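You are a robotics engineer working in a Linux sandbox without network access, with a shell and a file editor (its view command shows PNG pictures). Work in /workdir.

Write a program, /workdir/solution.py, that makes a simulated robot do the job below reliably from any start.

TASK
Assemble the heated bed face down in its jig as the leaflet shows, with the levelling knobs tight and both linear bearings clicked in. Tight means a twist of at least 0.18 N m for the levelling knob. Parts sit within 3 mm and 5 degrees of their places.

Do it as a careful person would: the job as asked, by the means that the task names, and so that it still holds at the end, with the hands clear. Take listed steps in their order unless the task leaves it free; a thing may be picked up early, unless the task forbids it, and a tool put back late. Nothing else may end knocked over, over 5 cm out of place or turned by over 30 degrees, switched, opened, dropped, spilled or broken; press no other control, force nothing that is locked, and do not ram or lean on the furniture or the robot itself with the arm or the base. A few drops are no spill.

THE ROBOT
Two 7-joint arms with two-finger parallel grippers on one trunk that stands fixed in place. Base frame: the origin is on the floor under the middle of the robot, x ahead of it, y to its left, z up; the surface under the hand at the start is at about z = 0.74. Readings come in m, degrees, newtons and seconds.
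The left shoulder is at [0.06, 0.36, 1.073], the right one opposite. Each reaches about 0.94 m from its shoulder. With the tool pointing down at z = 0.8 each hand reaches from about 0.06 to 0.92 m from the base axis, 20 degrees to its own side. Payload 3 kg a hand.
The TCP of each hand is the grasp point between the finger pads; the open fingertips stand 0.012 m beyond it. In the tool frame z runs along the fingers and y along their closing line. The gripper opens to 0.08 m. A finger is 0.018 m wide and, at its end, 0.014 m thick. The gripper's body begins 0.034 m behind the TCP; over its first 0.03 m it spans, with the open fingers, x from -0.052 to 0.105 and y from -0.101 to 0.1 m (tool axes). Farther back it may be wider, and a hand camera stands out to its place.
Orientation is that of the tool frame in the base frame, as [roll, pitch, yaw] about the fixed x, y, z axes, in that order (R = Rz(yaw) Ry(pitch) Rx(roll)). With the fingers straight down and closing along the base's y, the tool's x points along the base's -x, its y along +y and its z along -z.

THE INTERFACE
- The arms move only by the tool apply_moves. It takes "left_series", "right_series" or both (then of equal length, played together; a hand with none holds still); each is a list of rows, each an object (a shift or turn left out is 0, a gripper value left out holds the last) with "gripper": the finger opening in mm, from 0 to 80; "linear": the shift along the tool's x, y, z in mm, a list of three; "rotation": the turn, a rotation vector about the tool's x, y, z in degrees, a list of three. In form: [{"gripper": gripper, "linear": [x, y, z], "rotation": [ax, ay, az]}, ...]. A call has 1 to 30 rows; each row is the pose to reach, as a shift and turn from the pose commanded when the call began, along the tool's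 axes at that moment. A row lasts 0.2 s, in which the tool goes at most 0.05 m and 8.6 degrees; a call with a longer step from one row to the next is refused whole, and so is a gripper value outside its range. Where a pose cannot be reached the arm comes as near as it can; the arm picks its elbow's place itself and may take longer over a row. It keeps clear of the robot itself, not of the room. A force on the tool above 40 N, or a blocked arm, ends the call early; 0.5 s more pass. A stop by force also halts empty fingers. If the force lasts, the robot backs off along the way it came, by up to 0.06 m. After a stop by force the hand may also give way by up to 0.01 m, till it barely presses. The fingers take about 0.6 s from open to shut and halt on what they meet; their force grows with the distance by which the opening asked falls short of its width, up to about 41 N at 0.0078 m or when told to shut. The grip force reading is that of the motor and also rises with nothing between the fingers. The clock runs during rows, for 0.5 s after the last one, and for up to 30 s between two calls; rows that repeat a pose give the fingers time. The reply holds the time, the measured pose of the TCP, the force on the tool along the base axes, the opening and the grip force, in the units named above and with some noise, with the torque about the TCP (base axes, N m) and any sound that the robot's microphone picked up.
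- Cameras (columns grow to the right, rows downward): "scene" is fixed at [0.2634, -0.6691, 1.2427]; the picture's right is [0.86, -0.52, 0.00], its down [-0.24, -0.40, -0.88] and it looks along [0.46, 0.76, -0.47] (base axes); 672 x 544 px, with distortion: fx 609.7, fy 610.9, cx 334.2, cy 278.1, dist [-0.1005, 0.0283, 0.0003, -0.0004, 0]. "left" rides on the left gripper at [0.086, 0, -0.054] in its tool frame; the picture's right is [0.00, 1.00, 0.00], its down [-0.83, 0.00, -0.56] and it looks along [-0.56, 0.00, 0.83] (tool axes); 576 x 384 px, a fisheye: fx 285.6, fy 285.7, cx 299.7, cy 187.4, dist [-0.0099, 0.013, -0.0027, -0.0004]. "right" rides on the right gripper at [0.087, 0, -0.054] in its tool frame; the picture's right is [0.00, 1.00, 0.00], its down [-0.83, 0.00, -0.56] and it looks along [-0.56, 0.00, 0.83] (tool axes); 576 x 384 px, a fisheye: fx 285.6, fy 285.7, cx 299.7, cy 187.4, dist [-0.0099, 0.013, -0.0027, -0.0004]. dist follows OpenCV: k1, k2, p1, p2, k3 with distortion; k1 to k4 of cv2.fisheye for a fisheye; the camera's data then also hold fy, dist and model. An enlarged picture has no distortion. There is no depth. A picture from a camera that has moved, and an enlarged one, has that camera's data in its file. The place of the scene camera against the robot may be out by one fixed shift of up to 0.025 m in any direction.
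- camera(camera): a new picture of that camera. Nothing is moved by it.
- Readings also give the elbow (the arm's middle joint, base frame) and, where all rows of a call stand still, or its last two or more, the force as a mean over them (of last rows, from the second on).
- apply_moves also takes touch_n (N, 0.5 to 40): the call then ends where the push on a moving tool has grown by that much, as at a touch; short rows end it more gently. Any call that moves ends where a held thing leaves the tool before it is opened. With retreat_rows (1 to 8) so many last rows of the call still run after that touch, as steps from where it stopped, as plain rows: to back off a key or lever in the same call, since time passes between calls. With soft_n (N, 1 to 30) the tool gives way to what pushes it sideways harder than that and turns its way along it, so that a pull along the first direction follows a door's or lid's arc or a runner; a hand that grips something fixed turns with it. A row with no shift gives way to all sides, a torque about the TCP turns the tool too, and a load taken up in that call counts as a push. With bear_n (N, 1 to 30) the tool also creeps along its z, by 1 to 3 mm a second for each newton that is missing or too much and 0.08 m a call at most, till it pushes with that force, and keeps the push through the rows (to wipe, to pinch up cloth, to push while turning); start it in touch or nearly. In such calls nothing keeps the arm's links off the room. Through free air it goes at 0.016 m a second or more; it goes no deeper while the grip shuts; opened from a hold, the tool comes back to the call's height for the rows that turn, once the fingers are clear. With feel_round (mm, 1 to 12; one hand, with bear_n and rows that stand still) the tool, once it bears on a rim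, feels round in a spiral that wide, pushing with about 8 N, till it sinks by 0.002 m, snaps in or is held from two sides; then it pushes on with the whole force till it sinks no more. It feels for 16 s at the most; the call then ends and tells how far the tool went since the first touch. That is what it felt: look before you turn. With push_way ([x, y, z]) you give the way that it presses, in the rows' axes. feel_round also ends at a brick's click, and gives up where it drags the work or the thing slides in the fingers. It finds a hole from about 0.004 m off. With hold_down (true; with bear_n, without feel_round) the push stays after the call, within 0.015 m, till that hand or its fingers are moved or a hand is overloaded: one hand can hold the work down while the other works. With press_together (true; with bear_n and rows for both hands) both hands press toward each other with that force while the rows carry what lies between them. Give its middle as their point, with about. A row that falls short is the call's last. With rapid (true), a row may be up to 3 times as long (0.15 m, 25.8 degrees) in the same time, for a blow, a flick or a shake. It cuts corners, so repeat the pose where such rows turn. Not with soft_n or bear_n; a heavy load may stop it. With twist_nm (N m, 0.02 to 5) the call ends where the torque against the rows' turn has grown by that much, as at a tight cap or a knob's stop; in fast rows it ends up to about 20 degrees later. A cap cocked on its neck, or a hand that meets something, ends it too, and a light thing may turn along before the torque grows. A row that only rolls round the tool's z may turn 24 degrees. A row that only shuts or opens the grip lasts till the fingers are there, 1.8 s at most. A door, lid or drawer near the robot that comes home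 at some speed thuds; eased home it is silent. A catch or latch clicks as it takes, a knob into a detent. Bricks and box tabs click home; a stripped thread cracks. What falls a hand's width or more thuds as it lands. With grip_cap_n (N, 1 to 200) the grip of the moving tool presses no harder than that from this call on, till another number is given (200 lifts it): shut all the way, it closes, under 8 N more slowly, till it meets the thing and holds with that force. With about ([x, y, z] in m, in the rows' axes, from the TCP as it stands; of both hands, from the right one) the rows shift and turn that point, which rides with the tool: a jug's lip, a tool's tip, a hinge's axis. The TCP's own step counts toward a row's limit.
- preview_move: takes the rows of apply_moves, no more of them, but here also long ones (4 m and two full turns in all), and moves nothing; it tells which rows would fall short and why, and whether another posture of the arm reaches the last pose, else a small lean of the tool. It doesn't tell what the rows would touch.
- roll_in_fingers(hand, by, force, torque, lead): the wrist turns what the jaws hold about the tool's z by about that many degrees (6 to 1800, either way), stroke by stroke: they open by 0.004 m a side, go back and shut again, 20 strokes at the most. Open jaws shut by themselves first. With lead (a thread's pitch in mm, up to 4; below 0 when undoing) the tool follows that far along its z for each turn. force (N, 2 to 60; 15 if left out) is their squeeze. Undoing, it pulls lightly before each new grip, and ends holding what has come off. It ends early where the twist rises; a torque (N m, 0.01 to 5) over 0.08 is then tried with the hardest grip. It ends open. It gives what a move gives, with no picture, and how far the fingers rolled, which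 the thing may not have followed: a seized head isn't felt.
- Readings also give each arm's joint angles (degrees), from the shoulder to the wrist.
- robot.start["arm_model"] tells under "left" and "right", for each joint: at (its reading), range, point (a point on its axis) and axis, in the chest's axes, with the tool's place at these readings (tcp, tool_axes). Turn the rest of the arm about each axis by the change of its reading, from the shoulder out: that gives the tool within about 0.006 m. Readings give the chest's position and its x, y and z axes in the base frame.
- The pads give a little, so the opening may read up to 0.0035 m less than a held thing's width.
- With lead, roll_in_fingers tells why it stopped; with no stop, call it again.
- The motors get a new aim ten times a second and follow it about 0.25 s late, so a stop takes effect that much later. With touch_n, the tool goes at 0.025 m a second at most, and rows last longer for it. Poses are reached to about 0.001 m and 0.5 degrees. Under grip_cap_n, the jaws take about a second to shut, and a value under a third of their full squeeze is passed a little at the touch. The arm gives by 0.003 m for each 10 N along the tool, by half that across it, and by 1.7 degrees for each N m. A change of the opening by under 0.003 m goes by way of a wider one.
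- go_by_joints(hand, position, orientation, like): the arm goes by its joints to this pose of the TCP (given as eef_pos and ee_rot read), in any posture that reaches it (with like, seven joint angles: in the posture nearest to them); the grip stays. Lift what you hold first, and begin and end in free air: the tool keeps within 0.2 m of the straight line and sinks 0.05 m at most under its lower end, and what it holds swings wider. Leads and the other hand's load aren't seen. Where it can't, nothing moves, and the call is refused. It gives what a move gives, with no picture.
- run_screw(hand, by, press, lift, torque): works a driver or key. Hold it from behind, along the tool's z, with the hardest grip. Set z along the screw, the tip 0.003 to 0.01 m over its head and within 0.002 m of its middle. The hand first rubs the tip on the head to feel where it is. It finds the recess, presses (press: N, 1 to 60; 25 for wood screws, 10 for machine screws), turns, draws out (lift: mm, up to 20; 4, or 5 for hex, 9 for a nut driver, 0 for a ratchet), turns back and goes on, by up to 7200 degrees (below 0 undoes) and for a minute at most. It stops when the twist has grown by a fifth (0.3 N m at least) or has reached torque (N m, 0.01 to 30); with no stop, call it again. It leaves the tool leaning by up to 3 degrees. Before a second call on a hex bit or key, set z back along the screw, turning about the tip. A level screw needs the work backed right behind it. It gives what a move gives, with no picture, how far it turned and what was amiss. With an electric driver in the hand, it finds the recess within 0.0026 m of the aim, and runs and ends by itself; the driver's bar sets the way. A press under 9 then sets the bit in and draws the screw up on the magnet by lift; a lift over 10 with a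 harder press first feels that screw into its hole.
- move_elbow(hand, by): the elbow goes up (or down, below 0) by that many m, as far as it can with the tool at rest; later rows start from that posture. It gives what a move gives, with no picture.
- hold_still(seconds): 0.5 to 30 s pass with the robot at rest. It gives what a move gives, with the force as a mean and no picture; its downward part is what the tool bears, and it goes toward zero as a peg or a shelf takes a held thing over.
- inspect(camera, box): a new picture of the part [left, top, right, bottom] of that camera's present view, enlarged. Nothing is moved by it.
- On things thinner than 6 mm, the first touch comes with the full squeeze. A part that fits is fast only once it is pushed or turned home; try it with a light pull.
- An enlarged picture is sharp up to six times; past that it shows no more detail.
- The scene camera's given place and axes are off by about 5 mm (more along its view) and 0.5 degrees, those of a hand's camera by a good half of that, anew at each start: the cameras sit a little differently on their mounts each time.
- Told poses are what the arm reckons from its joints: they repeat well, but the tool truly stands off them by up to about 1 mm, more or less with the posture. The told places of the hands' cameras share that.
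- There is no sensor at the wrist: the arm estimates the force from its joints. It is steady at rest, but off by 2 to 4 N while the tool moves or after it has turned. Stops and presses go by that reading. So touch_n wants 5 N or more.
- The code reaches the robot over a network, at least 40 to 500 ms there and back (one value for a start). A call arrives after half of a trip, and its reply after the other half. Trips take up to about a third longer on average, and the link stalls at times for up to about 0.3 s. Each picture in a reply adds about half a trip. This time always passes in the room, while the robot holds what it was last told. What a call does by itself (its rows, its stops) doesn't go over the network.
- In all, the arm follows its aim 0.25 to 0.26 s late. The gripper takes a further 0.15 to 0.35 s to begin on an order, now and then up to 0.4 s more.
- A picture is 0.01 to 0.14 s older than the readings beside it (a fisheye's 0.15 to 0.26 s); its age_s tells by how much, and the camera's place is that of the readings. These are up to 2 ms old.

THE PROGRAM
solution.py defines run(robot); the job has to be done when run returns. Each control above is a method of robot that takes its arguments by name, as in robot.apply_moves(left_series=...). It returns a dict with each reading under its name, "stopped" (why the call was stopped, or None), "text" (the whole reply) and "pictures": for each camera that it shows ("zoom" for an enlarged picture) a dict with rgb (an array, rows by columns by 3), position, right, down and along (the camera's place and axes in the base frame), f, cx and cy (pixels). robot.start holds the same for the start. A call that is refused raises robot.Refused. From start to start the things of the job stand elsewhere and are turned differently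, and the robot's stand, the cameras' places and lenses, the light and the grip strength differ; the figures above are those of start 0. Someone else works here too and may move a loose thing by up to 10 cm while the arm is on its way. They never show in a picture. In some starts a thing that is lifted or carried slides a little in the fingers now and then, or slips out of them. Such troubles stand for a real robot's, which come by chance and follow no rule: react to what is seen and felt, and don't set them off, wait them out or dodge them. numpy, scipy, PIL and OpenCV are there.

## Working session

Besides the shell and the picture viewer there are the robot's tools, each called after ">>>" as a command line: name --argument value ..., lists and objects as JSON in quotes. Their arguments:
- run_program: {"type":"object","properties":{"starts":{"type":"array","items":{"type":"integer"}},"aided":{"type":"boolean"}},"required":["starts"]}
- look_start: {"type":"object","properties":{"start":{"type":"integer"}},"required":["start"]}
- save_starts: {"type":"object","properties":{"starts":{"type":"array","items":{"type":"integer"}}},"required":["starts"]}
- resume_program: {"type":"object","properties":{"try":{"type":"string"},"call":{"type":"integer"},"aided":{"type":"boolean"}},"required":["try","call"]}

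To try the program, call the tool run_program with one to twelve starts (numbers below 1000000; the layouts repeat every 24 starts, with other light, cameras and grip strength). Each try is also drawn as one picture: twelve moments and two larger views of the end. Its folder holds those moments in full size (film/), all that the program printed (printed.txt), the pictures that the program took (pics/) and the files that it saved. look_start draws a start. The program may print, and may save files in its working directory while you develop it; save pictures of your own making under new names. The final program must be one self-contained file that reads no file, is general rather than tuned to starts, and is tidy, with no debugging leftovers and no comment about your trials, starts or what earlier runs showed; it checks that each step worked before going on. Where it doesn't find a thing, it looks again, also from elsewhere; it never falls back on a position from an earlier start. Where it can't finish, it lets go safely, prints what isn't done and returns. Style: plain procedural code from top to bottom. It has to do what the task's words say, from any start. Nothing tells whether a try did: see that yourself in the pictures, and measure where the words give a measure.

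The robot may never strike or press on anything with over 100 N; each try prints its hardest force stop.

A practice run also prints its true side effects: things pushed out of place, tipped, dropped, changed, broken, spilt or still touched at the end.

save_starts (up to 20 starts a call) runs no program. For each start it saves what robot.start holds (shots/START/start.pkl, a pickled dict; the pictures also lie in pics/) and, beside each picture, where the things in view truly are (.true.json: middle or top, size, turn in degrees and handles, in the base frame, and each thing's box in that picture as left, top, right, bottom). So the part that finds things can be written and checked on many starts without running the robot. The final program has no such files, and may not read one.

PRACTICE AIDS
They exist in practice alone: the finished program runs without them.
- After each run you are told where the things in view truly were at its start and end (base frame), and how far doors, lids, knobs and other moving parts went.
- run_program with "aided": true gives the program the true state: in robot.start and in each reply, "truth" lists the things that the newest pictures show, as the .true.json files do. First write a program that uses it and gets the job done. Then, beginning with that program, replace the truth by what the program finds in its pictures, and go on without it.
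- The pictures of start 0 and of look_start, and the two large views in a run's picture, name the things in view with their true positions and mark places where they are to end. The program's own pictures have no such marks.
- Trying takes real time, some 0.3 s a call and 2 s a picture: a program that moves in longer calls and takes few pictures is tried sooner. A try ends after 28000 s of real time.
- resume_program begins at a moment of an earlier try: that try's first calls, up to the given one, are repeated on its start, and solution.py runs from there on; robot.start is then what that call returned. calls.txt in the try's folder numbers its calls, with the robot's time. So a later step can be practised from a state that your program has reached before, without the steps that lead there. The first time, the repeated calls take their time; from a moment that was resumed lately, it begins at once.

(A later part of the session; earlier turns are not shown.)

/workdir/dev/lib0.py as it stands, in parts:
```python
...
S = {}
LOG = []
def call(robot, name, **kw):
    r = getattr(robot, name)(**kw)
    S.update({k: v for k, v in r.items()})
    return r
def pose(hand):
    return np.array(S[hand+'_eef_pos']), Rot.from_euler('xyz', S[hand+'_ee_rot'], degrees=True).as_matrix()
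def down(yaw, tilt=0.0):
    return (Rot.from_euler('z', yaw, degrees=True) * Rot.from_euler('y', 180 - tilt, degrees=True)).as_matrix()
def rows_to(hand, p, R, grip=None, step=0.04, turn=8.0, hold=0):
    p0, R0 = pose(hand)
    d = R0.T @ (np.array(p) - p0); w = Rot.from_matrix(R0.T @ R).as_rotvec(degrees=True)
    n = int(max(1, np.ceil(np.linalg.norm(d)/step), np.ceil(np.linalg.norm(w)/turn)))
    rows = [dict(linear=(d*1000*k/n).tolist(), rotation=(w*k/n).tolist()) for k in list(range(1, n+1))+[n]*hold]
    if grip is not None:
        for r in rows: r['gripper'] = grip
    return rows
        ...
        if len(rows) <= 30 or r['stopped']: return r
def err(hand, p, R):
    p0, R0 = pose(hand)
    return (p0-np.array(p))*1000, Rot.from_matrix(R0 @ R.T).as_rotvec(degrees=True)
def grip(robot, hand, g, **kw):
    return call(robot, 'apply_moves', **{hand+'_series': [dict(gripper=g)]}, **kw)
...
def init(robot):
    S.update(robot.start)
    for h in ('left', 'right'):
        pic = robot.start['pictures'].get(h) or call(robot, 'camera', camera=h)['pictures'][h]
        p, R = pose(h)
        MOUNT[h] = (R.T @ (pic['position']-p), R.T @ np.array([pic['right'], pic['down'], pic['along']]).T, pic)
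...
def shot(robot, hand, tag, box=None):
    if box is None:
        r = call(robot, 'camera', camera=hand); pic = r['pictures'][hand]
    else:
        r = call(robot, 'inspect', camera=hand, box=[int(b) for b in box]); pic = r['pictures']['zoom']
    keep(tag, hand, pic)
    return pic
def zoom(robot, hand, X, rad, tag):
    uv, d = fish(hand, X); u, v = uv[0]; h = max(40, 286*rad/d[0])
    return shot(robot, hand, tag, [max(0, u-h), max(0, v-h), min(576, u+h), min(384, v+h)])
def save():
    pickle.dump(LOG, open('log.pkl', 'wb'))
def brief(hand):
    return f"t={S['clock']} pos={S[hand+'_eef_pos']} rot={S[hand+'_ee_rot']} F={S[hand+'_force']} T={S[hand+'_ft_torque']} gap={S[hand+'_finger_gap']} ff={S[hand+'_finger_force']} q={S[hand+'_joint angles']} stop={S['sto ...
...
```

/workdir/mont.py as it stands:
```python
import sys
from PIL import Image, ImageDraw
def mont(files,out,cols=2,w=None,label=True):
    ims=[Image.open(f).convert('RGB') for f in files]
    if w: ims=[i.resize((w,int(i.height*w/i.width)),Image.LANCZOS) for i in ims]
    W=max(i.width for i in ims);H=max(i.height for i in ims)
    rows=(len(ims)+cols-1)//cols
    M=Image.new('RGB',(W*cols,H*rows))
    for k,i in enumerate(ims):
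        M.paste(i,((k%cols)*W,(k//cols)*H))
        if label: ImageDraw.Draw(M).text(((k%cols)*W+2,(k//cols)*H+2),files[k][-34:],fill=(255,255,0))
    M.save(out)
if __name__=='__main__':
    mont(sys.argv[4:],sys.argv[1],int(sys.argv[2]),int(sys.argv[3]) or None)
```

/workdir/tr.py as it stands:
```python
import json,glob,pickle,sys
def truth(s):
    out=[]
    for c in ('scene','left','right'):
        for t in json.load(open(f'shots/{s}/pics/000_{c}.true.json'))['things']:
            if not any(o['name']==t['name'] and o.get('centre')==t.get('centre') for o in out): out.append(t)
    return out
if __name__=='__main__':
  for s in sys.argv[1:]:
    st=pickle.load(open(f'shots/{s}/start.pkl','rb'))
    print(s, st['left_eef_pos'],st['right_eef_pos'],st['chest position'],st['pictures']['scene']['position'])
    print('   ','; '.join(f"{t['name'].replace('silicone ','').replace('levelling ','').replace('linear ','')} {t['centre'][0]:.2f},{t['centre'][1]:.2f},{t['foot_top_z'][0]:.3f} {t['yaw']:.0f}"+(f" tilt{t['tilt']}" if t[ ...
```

```bash
cd /workdir; ls -la runs/003*; head -c 2500 runs/003*/printed.txt; head -c 2500 runs/003*/calls.txt; df -h . | tail -1; cat > dl.py <<'EOF'
import pickle,sys,glob,re
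import numpy as np
from PIL import Image, ImageDraw
def load(run): return pickle.load(open(glob.glob(f'runs/{run}*/log.pkl')[0],'rb'))
def sheet(items,out,cols=3,w=None):
    ims=[Image.fromarray(np.asarray(i)) for _,i in items]
    if w: ims=[i.resize((w,int(i.height*w/i.width)),Image.LANCZOS) for i in ims]
    W=max(i.width for i in ims);H=max(i.height for i in ims);cols=min(cols,len(ims))
    M=Image.new('RGB',(W*cols,H*((len(ims)+cols-1)//cols)))
    for k,i in enumerate(ims):
        M.paste(i,((k%cols)*W,(k//cols)*H)); d=ImageDraw.Draw(M); xy=((k%cols)*W+2,(k//cols)*H+2); d.rectangle(d.textbbox(xy,items[k][0]),fill=(0,0,0)); d.text(xy,items[k][0],fill=(255,255,255))
    M.save(out)
if __name__=='__main__':
    L=load(sys.argv[1])
    sheet([(e['tag'],e['pic']['rgb']) for e in L if re.fullmatch(sys.argv[2],e['tag'])],sys.argv[3],int(sys.argv[4]),int(sys.argv[5]) if len(sys.argv)>5 else None)
EOF
python3 dl.py 003 'fing.*' tmp/a.png 4 480;  python3 dl.py 003 '(knob|sp|guide).*' tmp/b.png 4 480; python3 dl.py 003 '(bed0|sq0|screw._0|car150|carz150)' tmp/c.png 4 480
```

```text
total 45276
drwxr-xr-x 4 agent agent     4096 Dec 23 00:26 .
drwxr-xr-x 4 agent agent     4096 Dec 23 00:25 ..
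-rw-r--r-- 1 agent agent     1326 Jan  1  1970 calls.txt
drwxr-xr-x 2 agent agent     4096 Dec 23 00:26 film
-rw-r--r-- 1 agent agent  1380100 Jan  1  1970 film.png
-rw-r--r-- 1 agent agent 44945791 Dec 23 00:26 log.pkl
drwxr-xr-x 2 agent agent     4096 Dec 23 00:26 pics
-rw-r--r-- 1 agent agent     3704 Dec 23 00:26 printed.txt
-rw-r--r-- 1 agent agent     5032 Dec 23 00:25 solution.py
clock: 2.1
left_eef_pos: [0.4502, 0.3498, 0.8507]
left_ee_rot: [-179.9, 0.0, 180.0]
left_force: [-0.2, -0.4, -0.1]
left_ft_torque: [0.06, -0.05, 0.02]
left_finger_gap: 0.0799
left_finger_force: 0.1
left_joint angles: [6.4, 1.2, -4.9, 158.0, 0.7, 20.8, 0.9]
left_elbow: [0.1488, 0.3569, 1.387]
right_eef_pos: [0.4756, -0.2133, 1.0805]
right_ee_rot: [180.0, 0.0, -179.9]
right_force: [-0.3, 0.1, -0.4]
right_ft_torque: [0.01, 0.21, -0.08]
right_finger_gap: 0.0799
right_finger_force: 0.1
right_joint angles: [10.4, -19.0, 8.5, 137.4, 3.2, 61.5, 16.8]
right_elbow: [0.032, -0.353, 1.3982]
left joints allow a turn about the tool's z of: [210.0, -110.0]
chest position: [-0.0002, -0.0003, 1.0729]
chest axes: [[1.0, 0.0, 0.0002], [0.0, 1.0, 0.0002], [-0.0002, -0.0002, 1.0]] ['stopped', 'text', 'clock', 'left_eef_pos', 'left_ee_rot', 'left_force', 'left_ft_torque', 'left_finger_gap', 'left_finger_force', 'left_joint angles', 'left_elbow', 'right_eef_pos', 'right_ee_rot', 'right_force', 'right_ft_torque', 'right_finger_gap', 'right_finger_force', 'right_joint angles', 'right_elbow', "left joints allow a turn about the tool's z of", 'chest position', 'chest axes', 'truth', 'pictures'] [] 1.467496395111084
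(array([ 0.2, -0.2,  0.7]), array([-0.1,  0. , -0. ]))
t=3.0 pos=[0.4503, 0.3497, 0.8507] rot=[180.0, 0.0, 180.0] F=[-0.2, 0.6, -0.3] T=[-0.01, -0.01, 0.04] gap=0.0799 ff=0.1 q=[6.5, 1.2, -4.9, 158.0, 0.3, 20.8, 1.3] stop=None
t=5.8 pos=[0.4503, 0.3497, 0.8507] rot=[180.0, 0.0, -179.9] F=[-0.4, 0.4, 0.5] T=[-0.01, -0.01, 0.03] gap=0.0399 ff=0.1 q=[6.5, 1.2, -4.9, 158.0, 0.3, 20.8, 1.3] stop=None
t=8.3 pos=[0.4503, 0.3497, 0.8507] rot=[180.0, 0.0, -179.9] F=[-0.2, 0.6, 0.5] T=[-0.03, -0.02, 0.03] gap=0.0 ff=31.5 q=[6.5, 1.2, -4.9, 158.0, 0.3, 20.8, 1.3] stop=None
['stopped', 'text', 'taken', 'truth', 'pictures'] taken
bed0 (array([-1.1, -0.5, -0.7]), array([ 0.1   ,  0.1   , -0.0001])) 13.8 [17.8, 34.7, 1.3, 95.9, -1.0, 49.6, 19.5]
bed70 (array([0. , 0. , 0.4]), array([-0.2909, -0.213 , -0.1995])) 18.9 [28.2, 35.1, -10.9, 95.9, 8.4, 49.6, 83.6]
bed140 (array([-1.1, -1.8, -0.9]), array([ 0.1413,  0.0068, -4.5001])) 24.0 [73.6, 85.6, -89.5, 90.3, 85.5, 89.4, 118.8]
bed-70 (array([-1.1, -1.7, -0.8]), array([   0.0415,    0.191 , -154.5   ])) 27.3 [73.6, 85.6, -89.5, 90.3, 85.4, 89.4, 118.8]
knobA (array([-0. ,  0.5,  0.3]), array([ 0.1001,  0.0999, -0.1001])) 34.1 [84.4, 82.6, -77.2, 121.8, 90.2, 75.3, -36.7]
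knobB (array([-0.1,  0.1, -0.3]), array([-0. ,  0. , -0.1])) 35.9 [1 2.1 s apply_moves
2 3.0 s apply_moves
3 3.3 s camera
4 3.7 s inspect
5 4.1 s inspect
6 5.8 s apply_moves
7 6.0 s camera
8 6.4 s inspect
9 6.9 s inspect
10 8.3 s apply_moves
11 8.6 s camera
12 9.0 s inspect
13 9.4 s camera
14 11.1 s apply_moves
15 13.8 s apply_moves
16 14.1 s inspect
17 14.4 s inspect
18 14.8 s inspect
19 15.2 s inspect
20 15.6 s inspect
21 16.0 s inspect
22 18.9 s apply_moves
23 19.1 s inspect
24 19.5 s inspect
25 19.8 s inspect
26 20.2 s inspect
27 20.6 s inspect
28 21.0 s inspect
29 24.0 s apply_moves
30 24.2 s inspect
31 24.6 s inspect
32 25.0 s inspect
33 25.4 s inspect
34 25.8 s inspect
35 26.2 s inspect
36 27.3 s apply_moves
37 27.5 s inspect
38 27.9 s inspect
39 28.3 s inspect
40 28.7 s inspect
41 29.1 s inspect
42 29.5 s inspect
43 34.1 s apply_moves
44 34.4 s inspect
45 35.9 s apply_moves
46 36.2 s inspect
47 37.8 s apply_moves
48 39.5 s apply_moves
49 39.8 s inspect
50 41.3 s apply_moves
51 41.5 s inspect
52 42.9 s apply_moves
53 44.5 s apply_moves
54 44.7 s inspect
55 47.6 s apply_moves
56 47.9 s inspect
57 50.8 s apply_moves
58 51.0 s inspect
59 55.9 s apply_moves
60 56.2 s inspect
61 57.3 s apply_moves
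62 58.2 s apply_moves
63 58.5 s inspect
64 58.9 s inspect
65 60.0 s apply_moves
66 60.2 s inspect
67 60.6 s inspect
68 64.3 s apply_moves
69 64.6 s inspect
70 65.0 s inspect
/dev/vda        252G  1.5G   80G   2% /
```

View /workdir/tmp/a.png

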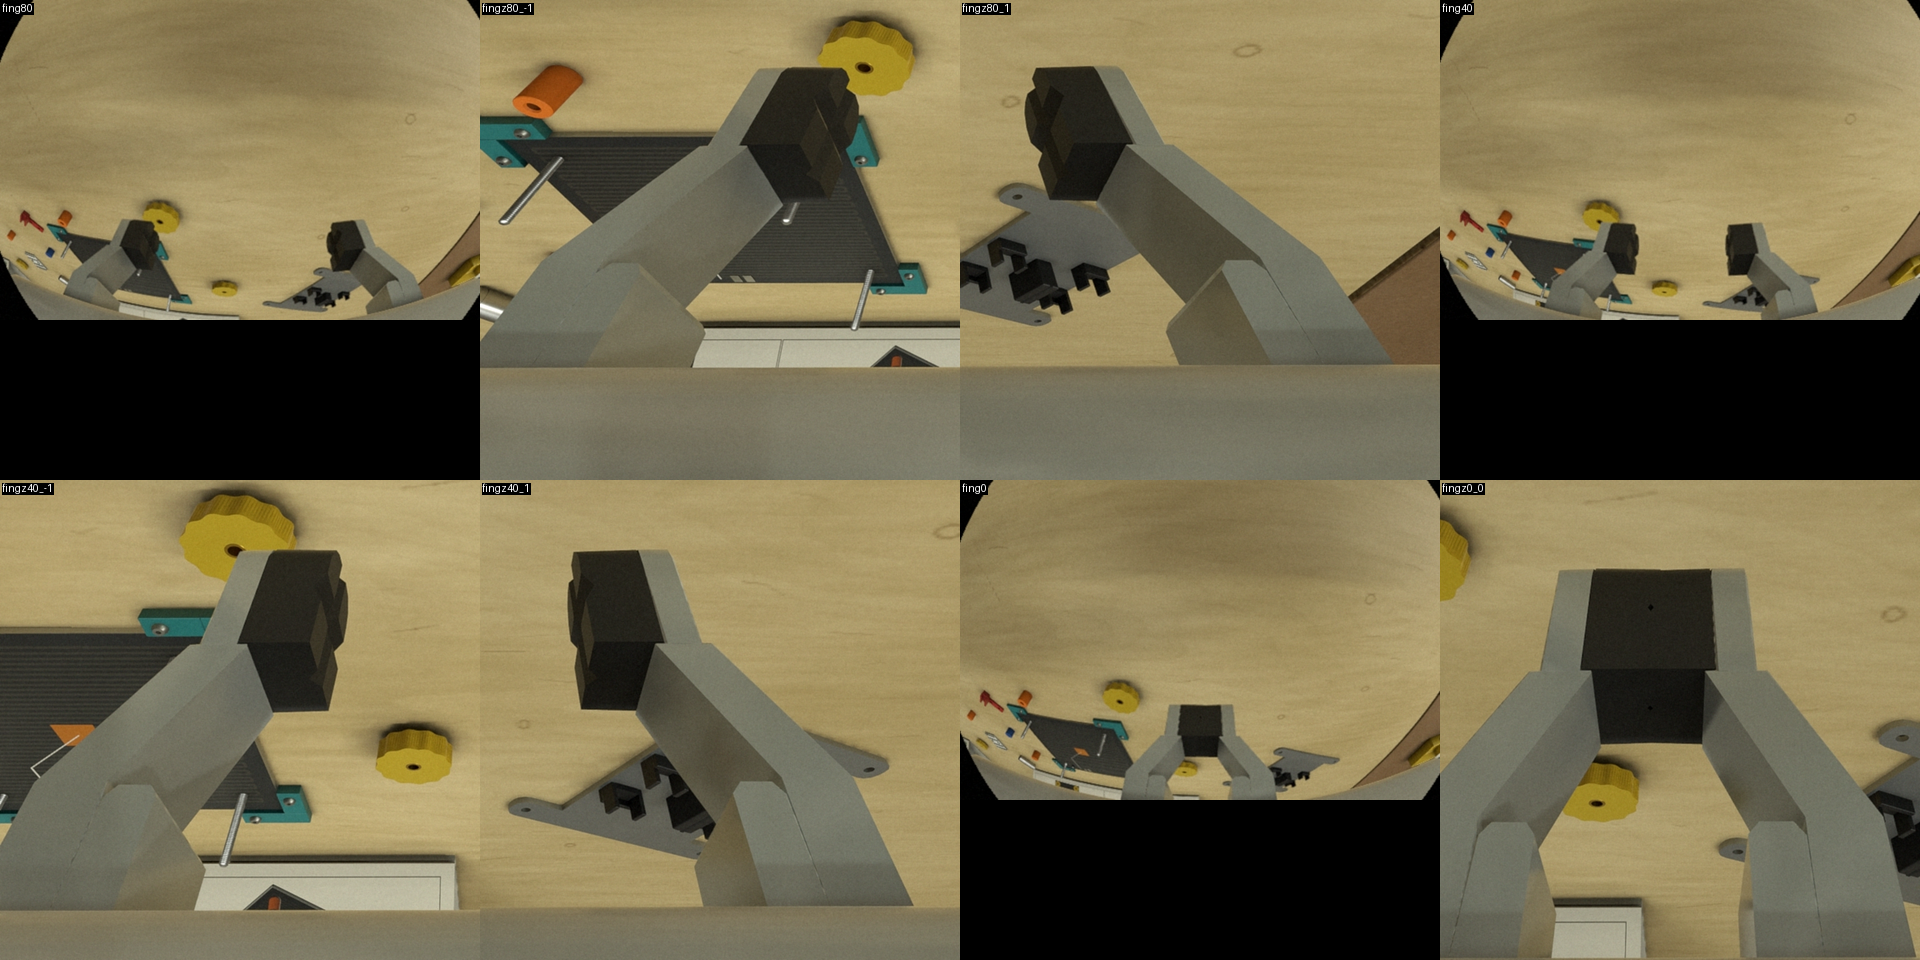

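View /workdir/tmp/b.png

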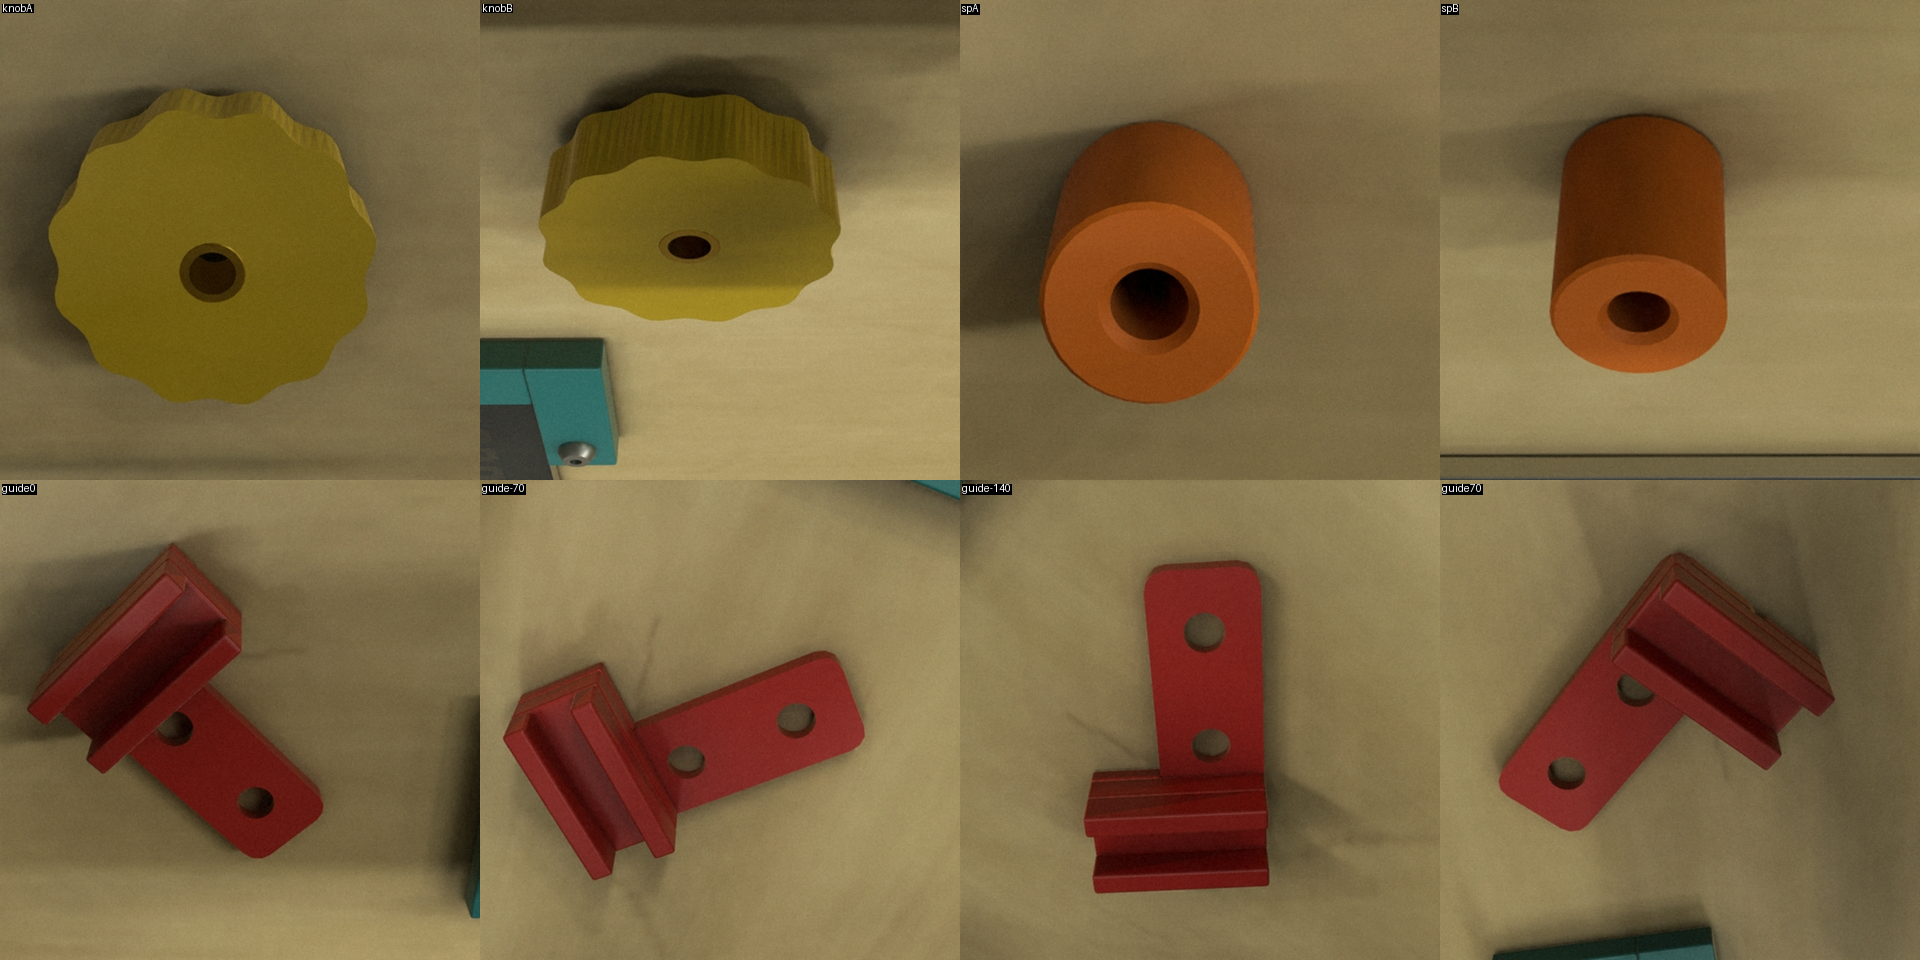

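View /workdir/tmp/c.png

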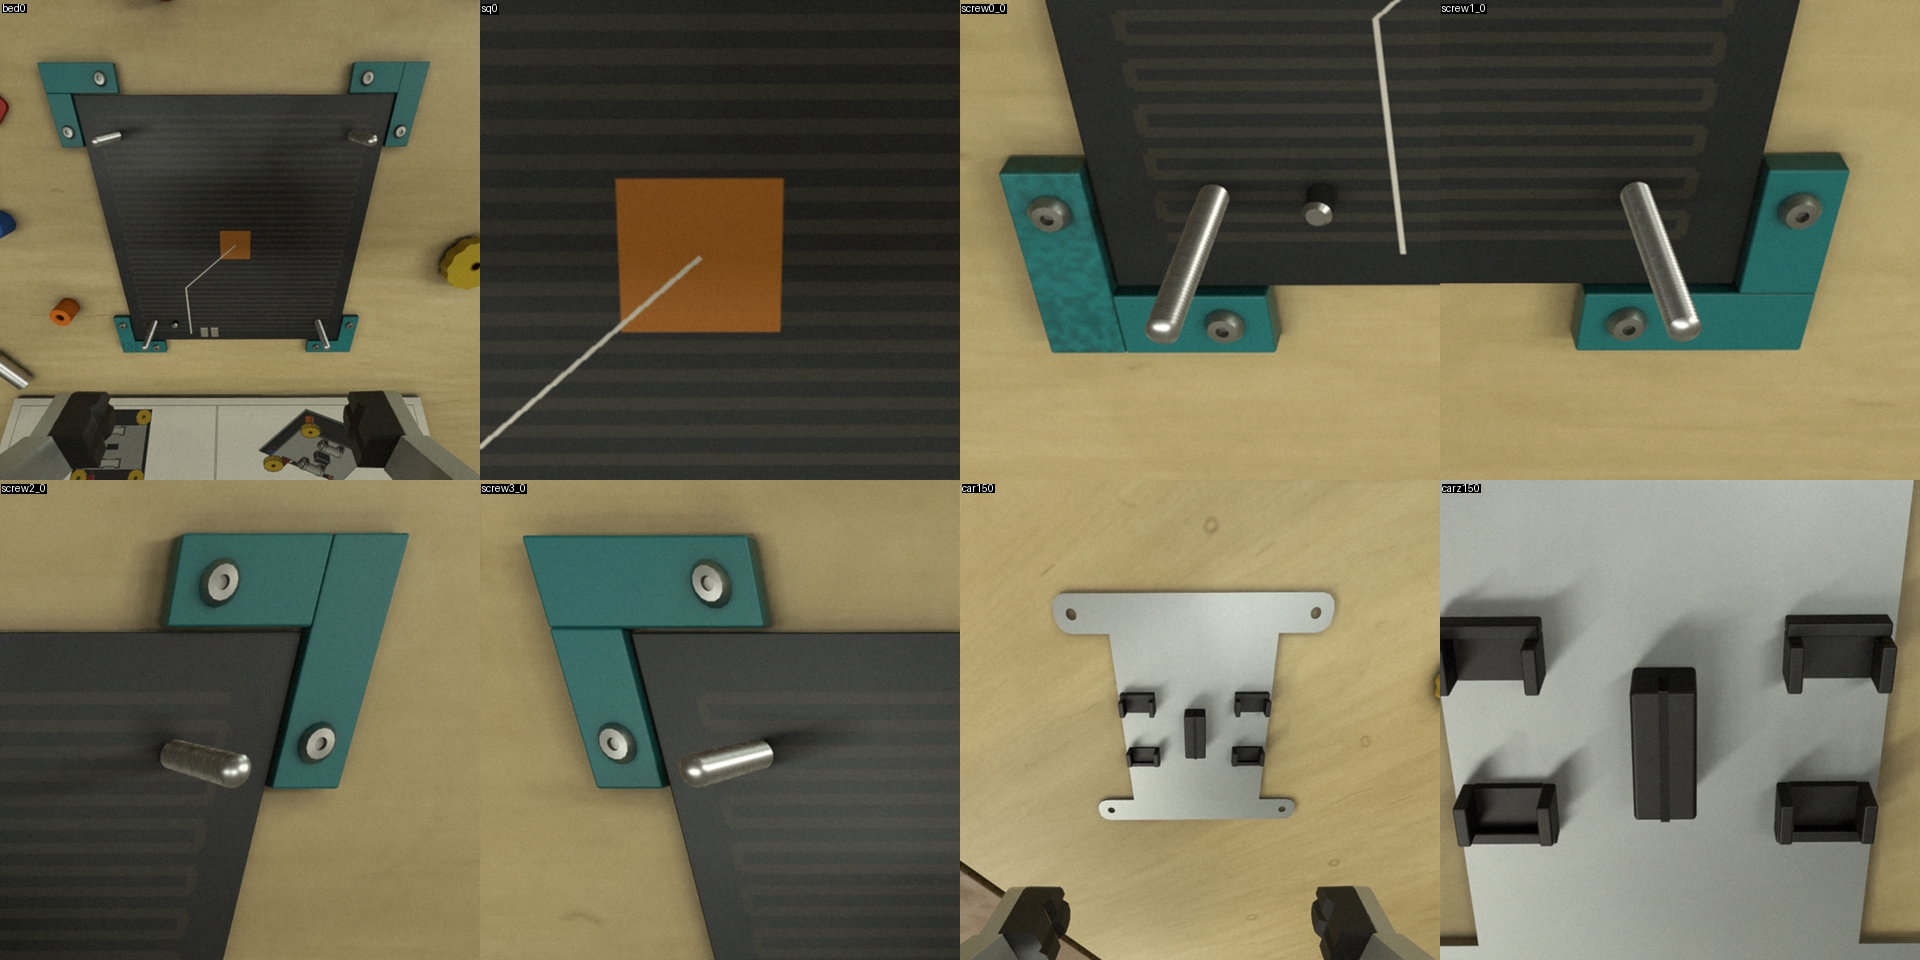

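```bash
cd /workdir
cat > tmp/c.py <<'EOF'
import pickle,json,numpy as np
from scipy.spatial.transform import Rotation as Rot
np.set_printoptions(precision=4,suppress=True,linewidth=200)
col={}
for s in range(12):
    st=pickle.load(open(f'shots/{s}/start.pkl','rb'))
    for h in('left','right'):
        pic=st['pictures'][h]; m=st['arm_model'][h]
        p=np.array(m['tcp'])+[0,0,1.073]; R=np.array(m['tool_axes']).T
        rgb=pic['rgb'].astype(float); w=np.median(rgb[20:200,100:480].reshape(-1,3),0)
        if h=='left' or s<3: print(s,h,R.T@(pic['position']-p),R.T@pic['along'],R.T@pic['right'],pic['f'],pic['fy'],pic['cx'],pic['cy'],pic['dist'],pic['rgb'].shape,w)
        for t in json.load(open(f'shots/{s}/pics/000_{h}.true.json'))['things']:
            l,tp,r,b=t['box']
            if l<40 or r>540 or tp<0 or b>262: continue
            dx=(r-l)//4;dy=(b-tp)//4
            c=np.median(rgb[tp+dy:b-dy,l+dx:r-dx].reshape(-1,3),0)
            q=np.log((c+8)/(w+8)); col.setdefault(t['name'],[]).append([q[0]-q[1],q[2]-q[1],q[1]])
for k,v in col.items():
    v=np.array(v); print(k,len(v),v.min(0).round(2),np.median(v,0).round(2),v.max(0).round(2))
EOF
python3 tmp/c.py; python3 -c "
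import json
for c in ('scene','left','right'):
  for t in json.load(open(f'shots/7/pics/000_{c}.true.json'))['things']:
    if t['name'] in('leaflet','heated bed','ring gear housing'): print(t)"
```

```text
0 left [ 0.0853 -0.0001 -0.0542] [-0.5618  0.0001  0.8273] [-0.0005  1.     -0.0006] 285.6 285.7 299.7 187.4 [-0.0099  0.013  -0.0027 -0.0004] (384, 576, 3) [153. 138.  96.]
0 right [ 0.0866  0.0008 -0.0538] [-0.5618  0.0002  0.8273] [-0.0004  1.     -0.0006] 285.6 285.7 299.7 187.4 [-0.0099  0.013  -0.0027 -0.0004] (384, 576, 3) [169. 154. 112.]
1 left [ 0.0869  0.0007 -0.0542] [-0.5625  0.0014  0.8268] [ 0.0016  1.     -0.0006] 285.6 285.7 299.7 187.4 [-0.0099  0.013  -0.0027 -0.0004] (384, 576, 3) [170. 150. 106.]
{'name': 'heated bed', 'centre': [0.655, 0.09, 0.758], 'size': [0.18, 0.18, 0.037], 'yaw': -90.0, 'tilt': 0, 'foot_top_z': [0.74, 0.777], 'box': [274, 191, 369, 287]}
{'name': 'ring gear housing', 'centre': [0.707, -0.468, 0.751], 'size': [0.103, 0.102, 0.021], 'yaw': -78.0, 'tilt': 0, 'foot_top_z': [0.74, 0.761], 'box': [596, 271, 640, 282]}
{'name': 'leaflet', 'centre': [0.933, 0.075, 0.873], 'size': [0.42, 0.193, 0.265], 'yaw': -90.0, 'tilt': 0, 'foot_top_z': [0.74, 1.005], 'box': [229, -7, 486, 165]}
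{'name': 'heated bed', 'centre': [0.655, 0.09, 0.758], 'size': [0.18, 0.18, 0.037], 'yaw': -90.0, 'tilt': 0, 'foot_top_z': [0.74, 0.777], 'box': [152, 51, 326, 200]}
{'name': 'ring gear housing', 'centre': [0.707, -0.468, 0.751], 'size': [0.103, 0.102, 0.021], 'yaw': -78.0, 'tilt': 0, 'foot_top_z': [0.74, 0.761], 'box': [-25, 151, 10, 202]}
{'name': 'leaflet', 'centre': [0.933, 0.075, 0.873], 'size': [0.42, 0.193, 0.265], 'yaw': -90.0, 'tilt': 0, 'foot_top_z': [0.74, 1.005], 'box': [109, 236, 407, 391]}
{'name': 'heated bed', 'centre': [0.655, 0.09, 0.758], 'size': [0.18, 0.18, 0.037], 'yaw': -90.0, 'tilt': 0, 'foot_top_z': [0.74, 0.777], 'box': [457, 33, 591, 170]}
{'name': 'ring gear housing', 'centre': [0.707, -0.468, 0.751], 'size': [0.103, 0.102, 0.021], 'yaw': -78.0, 'tilt': 0, 'foot_top_z': [0.74, 0.761], 'box': [107, 100, 181, 178]}
{'name': 'leaflet', 'centre': [0.933, 0.075, 0.873], 'size': [0.42, 0.193, 0.265], 'yaw': -90.0, 'tilt': 0, 'foot_top_z': [0.74, 1.005], 'box': [355, 202, 598, 381]}Traceback (most recent call last):
  File "/workdir/tmp/c.py", line 13, in <module>
    l,tp,r,b=t['box']
             ~^^^^^^^
KeyError: 'box'
```

```bash
cd /workdir; sed -i "s/l,tp,r,b=t\['box'\]/l,tp,r,b=t.get('box',[0,0,0,0])/" tmp/c.py; python3 tmp/c.py | cut -c1-200; grep -ho '"name": "leaflet"[^}]*' shots/*/pics/*.true.json | cut -c1-100 | sort | uniq
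```

```text
0 left [ 0.0853 -0.0001 -0.0542] [-0.5618  0.0001  0.8273] [-0.0005  1.     -0.0006] 285.6 285.7 299.7 187.4 [-0.0099  0.013  -0.0027 -0.0004] (384, 576, 3) [153. 138.  96.]
0 right [ 0.0866  0.0008 -0.0538] [-0.5618  0.0002  0.8273] [-0.0004  1.     -0.0006] 285.6 285.7 299.7 187.4 [-0.0099  0.013  -0.0027 -0.0004] (384, 576, 3) [169. 154. 112.]
1 left [ 0.0869  0.0007 -0.0542] [-0.5625  0.0014  0.8268] [ 0.0016  1.     -0.0006] 285.6 285.7 299.7 187.4 [-0.0099  0.013  -0.0027 -0.0004] (384, 576, 3) [170. 150. 106.]
1 right [ 0.0867 -0.0003 -0.0542] [-0.5623  0.001   0.8269] [ 0.0014  1.     -0.0001] 285.6 285.7 299.7 187.4 [-0.0099  0.013  -0.0027 -0.0004] (384, 576, 3) [142. 127.  90.]
2 left [ 0.0864  0.001  -0.054 ] [-0.5604  0.0003  0.8282] [ 0.0004  1.     -0.0001] 285.6 285.7 299.7 187.4 [-0.0099  0.013  -0.0027 -0.0004] (384, 576, 3) [183. 162. 115.]
2 right [ 0.0867 -0.0001 -0.0543] [-0.5605  0.0004  0.8282] [ 0.0004  1.     -0.0003] 285.6 285.7 299.7 187.4 [-0.0099  0.013  -0.0027 -0.0004] (384, 576, 3) [154. 142. 104.]
3 left [ 0.0861  0.0011 -0.0539] [-0.563  -0.0014  0.8265] [-0.001   1.      0.0009] 285.6 285.7 299.7 187.4 [-0.0099  0.013  -0.0027 -0.0004] (384, 576, 3) [130. 111.  79.]
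4 left [ 0.0869  0.     -0.0542] [-0.5621  0.0007  0.8272] [ 0.0005  1.     -0.0005] 285.6 285.7 299.7 187.4 [-0.0099  0.013  -0.0027 -0.0004] (384, 576, 3) [164. 150. 114.]
5 left [ 0.0865 -0.0009 -0.0542] [-0.5629 -0.0002  0.8266] [0.0003 1.     0.0005] 285.6 285.7 299.7 187.4 [-0.0099  0.013  -0.0027 -0.0004] (384, 576, 3) [168. 156. 112.]
6 left [ 0.086   0.0008 -0.0541] [-0.562   0.0008  0.8272] [ 0.0004  1.     -0.0007] 285.6 285.7 299.7 187.4 [-0.0099  0.013  -0.0027 -0.0004] (384, 576, 3) [130. 113.  78.]
7 left [ 0.0859 -0.0003 -0.0541] [-0.5641 -0.0004  0.8257] [0.0004 1.     0.0007] 285.6 285.7 299.7 187.4 [-0.0099  0.013  -0.0027 -0.0004] (384, 576, 3) [167. 145. 105.]
8 left [ 0.0859  0.0006 -0.0541] [-0.5625  0.0006  0.8268] [ 0.0002  1.     -0.0006] 285.6 285.7 299.7 187.4 [-0.0099  0.013  -0.0027 -0.0004] (384, 576, 3) [151. 140. 107.]
9 left [ 0.0867 -0.0007 -0.054 ] [-0.5619 -0.0007  0.8272] [0.     1.     0.0009] 285.6 285.7 299.7 187.4 [-0.0099  0.013  -0.0027 -0.0004] (384, 576, 3) [220. 185. 130.]
10 left [ 0.0869  0.0007 -0.0541] [-0.5616  0.0007  0.8274] [ 0.001   1.     -0.0003] 285.6 285.7 299.7 187.4 [-0.0099  0.013  -0.0027 -0.0004] (384, 576, 3) [176. 161. 119.]
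11 left [ 0.0862  0.0011 -0.054 ] [-0.5615  0.0005  0.8276] [0.0009 1.     0.0001] 285.6 285.7 299.7 187.4 [-0.0099  0.013  -0.0027 -0.0004] (384, 576, 3) [140. 124.  92.]
cable guide 17 [ 0.47  0.02 -1.27] [ 0.82  0.15 -1.06] [ 0.98  0.25 -0.62]
short silicone spacer 19 [-0.57  0.66 -1.35] [-0.49  0.75 -0.91] [-0.37  0.86 -0.62]
silicone spacer 50 [ 0.45 -0.96 -1.15] [ 0.53 -0.74 -0.73] [ 0.64 -0.37 -0.44]
linear bearing 37 [-0.09  0.02 -0.54] [-0.05  0.14 -0.27] [-0.    0.25 -0.06]
levelling knob 68 [ 0.02 -1.09 -0.26] [ 0.05 -0.83 -0.05] [ 0.1  -0.34  0.06]
heated bed 12 [-0.11  0.21 -1.08] [-0.09  0.24 -0.88] [-0.08  0.26 -0.55]
pinned planet carrier 13 [-0.11  0.2  -0.06] [-0.09  0.25  0.07] [-0.05  0.26  0.17]
bare stepper motor 11 [-0.12  0.18 -0.28] [-0.1   0.25 -0.05] [-0.06  0.27  0.18]
bed carriage 6 [-0.12  0.22 -0.42] [-0.1   0.26 -0.08] [-0.08  0.3   0.08]
ring gear housing 8 [-0.5   0.65 -0.96] [-0.46  0.73 -0.86] [-0.39  0.76 -0.77]
"name": "leaflet", "centre": [0.933, 0.075, 0.873], "size": [0.42, 0.193, 0.265], "yaw": -90.0, "til
```

```bash
cd /workdir && python3 - <<'EOF'
s=open('dev/lib0.py').read()
a=s.index('def rows_to'); b=s.index('def err(')
s=s[:a]+'''SIDE={'left':1,'right':-1}
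def bearing(hand,p): return np.degrees(np.arctan2(p[1]-0.36*SIDE[hand],p[0]-0.06))
def split(hand,p,R):
    ax=np.cross([0,0,-1],R[:,2]); n=np.linalg.norm(ax)
    sw=ax/max(n,1e-12)*np.arctan2(n,-R[2,2])
    x=Rot.from_rotvec(-sw).apply(R[:,0]); yaw=np.degrees(np.arctan2(-x[1],-x[0]))
    return sw,(SIDE[hand]*(yaw-bearing(hand,p))+225)%360-225
def move(robot, hand, p, R, grip=None, step=0.04, hold=0, **kw):
    p=np.array(p,float)
    while True:
        p0,R0=pose(hand); s0,t0=split(hand,p0,R0); s1,t1=split(hand,p,R)
        ang=abs(SIDE[hand]*(t1-t0)+bearing(hand,p)-bearing(hand,p0))+np.degrees(np.linalg.norm(s1-s0))
        n=int(max(1,np.ceil(np.linalg.norm(p-p0)/step),np.ceil(ang/7)))
        rows=[]
        for k in list(range(1,n+1))+[n]*hold:
            q=p0+(p-p0)*k/n; Q=Rot.from_rotvec(s0+(s1-s0)*k/n).as_matrix()@down(bearing(hand,q)+SIDE[hand]*(t0+(t1-t0)*k/n))
            rows.append(dict(linear=(R0.T@(q-p0)*1000).tolist(),rotation=Rot.from_matrix(R0.T@Q).as_rotvec(degrees=True).tolist()))
            if grip is not None: rows[-1]['gripper']=grip
        lim=30 if ang<170 else 22
        r = call(robot, 'apply_moves', **{hand+'_series': rows[:lim]}, **kw)
        if len(rows) <= lim or r['stopped']: return r
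'''+s[b:]
s+='''
def truth(r,name): return [t for t in r['truth'] if t['name']==name]
'''
open('dev/lib0.py','w').write(s)
EOF
cat > dev/e2.py <<'EOF'
def run(robot):
    init(robot)
    LOG.append(dict(tag='start',hand='left',pic=dict(robot.start['pictures']['left']),S={k:v for k,v in robot.start.items()}))
    bed=np.array(truth(robot.start,'heated bed')[0]['centre']); bed[2]=0.743
    def view(H,X,yaw,h,back,rad,tag,tilt=0):
        R=down(yaw,tilt); p=np.array(X)+R@[back,0,-h]
        move(robot,H,p,R,hold=1); print(tag,err(H,p,R),S['clock'],S[H+'_joint angles'])
        zoom(robot,H,X,rad,tag)
    for H in ('right','left'):
        move(robot,H,[0.62,0.3*SIDE[H],0.84],down(-150*SIDE[H],-15))
        for g in (80,30):
            grip(robot,H,g); call(robot,'hold_still',seconds=0.5); print(brief(H))
            p,R=pose(H)
            for sgn in ((-1,1) if g>40 else (0,)):
                zoom(robot,H,p+R@[0,sgn*(g/2000+0.008),-0.003],0.028 if g>40 else 0.04,f'fing{H}{g}_{sgn}')
        grip(robot,H,80)
        if H=='right':
            move(robot,H,[0.45,-0.45,1.0],down(0))
    H='left'
    move(robot,H,[0.6,0.25,0.9],down(0))
    for yaw in (40,-20,-90,-160):
        view(H,bed,yaw,0.15,-0.01,0.13,f'bed{yaw}')
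        view(H,bed,yaw,0.06,-0.03,0.02,f'sqa{yaw}')
        view(H,bed,yaw,0.06,0.01,0.02,f'sqb{yaw}')
    for k,(a,b) in enumerate([(1,-1),(1,1),(-1,1),(-1,-1)]):
        X=bed+[a*.07,b*.07,0.012]
        view(H,X,-45,0.05,-0.06,0.04,f'screwa{k}')
        view(H,X,-45,0.05,0.0,0.04,f'screwb{k}')
        if k==0:
            for i in range(8):
                call(robot,'apply_moves',left_series=[dict(linear=[0.2*(i>2),0,0],rotation=[0,0,0.05*(i>2)])]*2)
                pic=shot(robot,H,'fine'); print(brief(H),pic['position'],pic['right'])
    save()
EOF
cat dev/lib0.py dev/e2.py > solution.py
```

```text
(no output)
```

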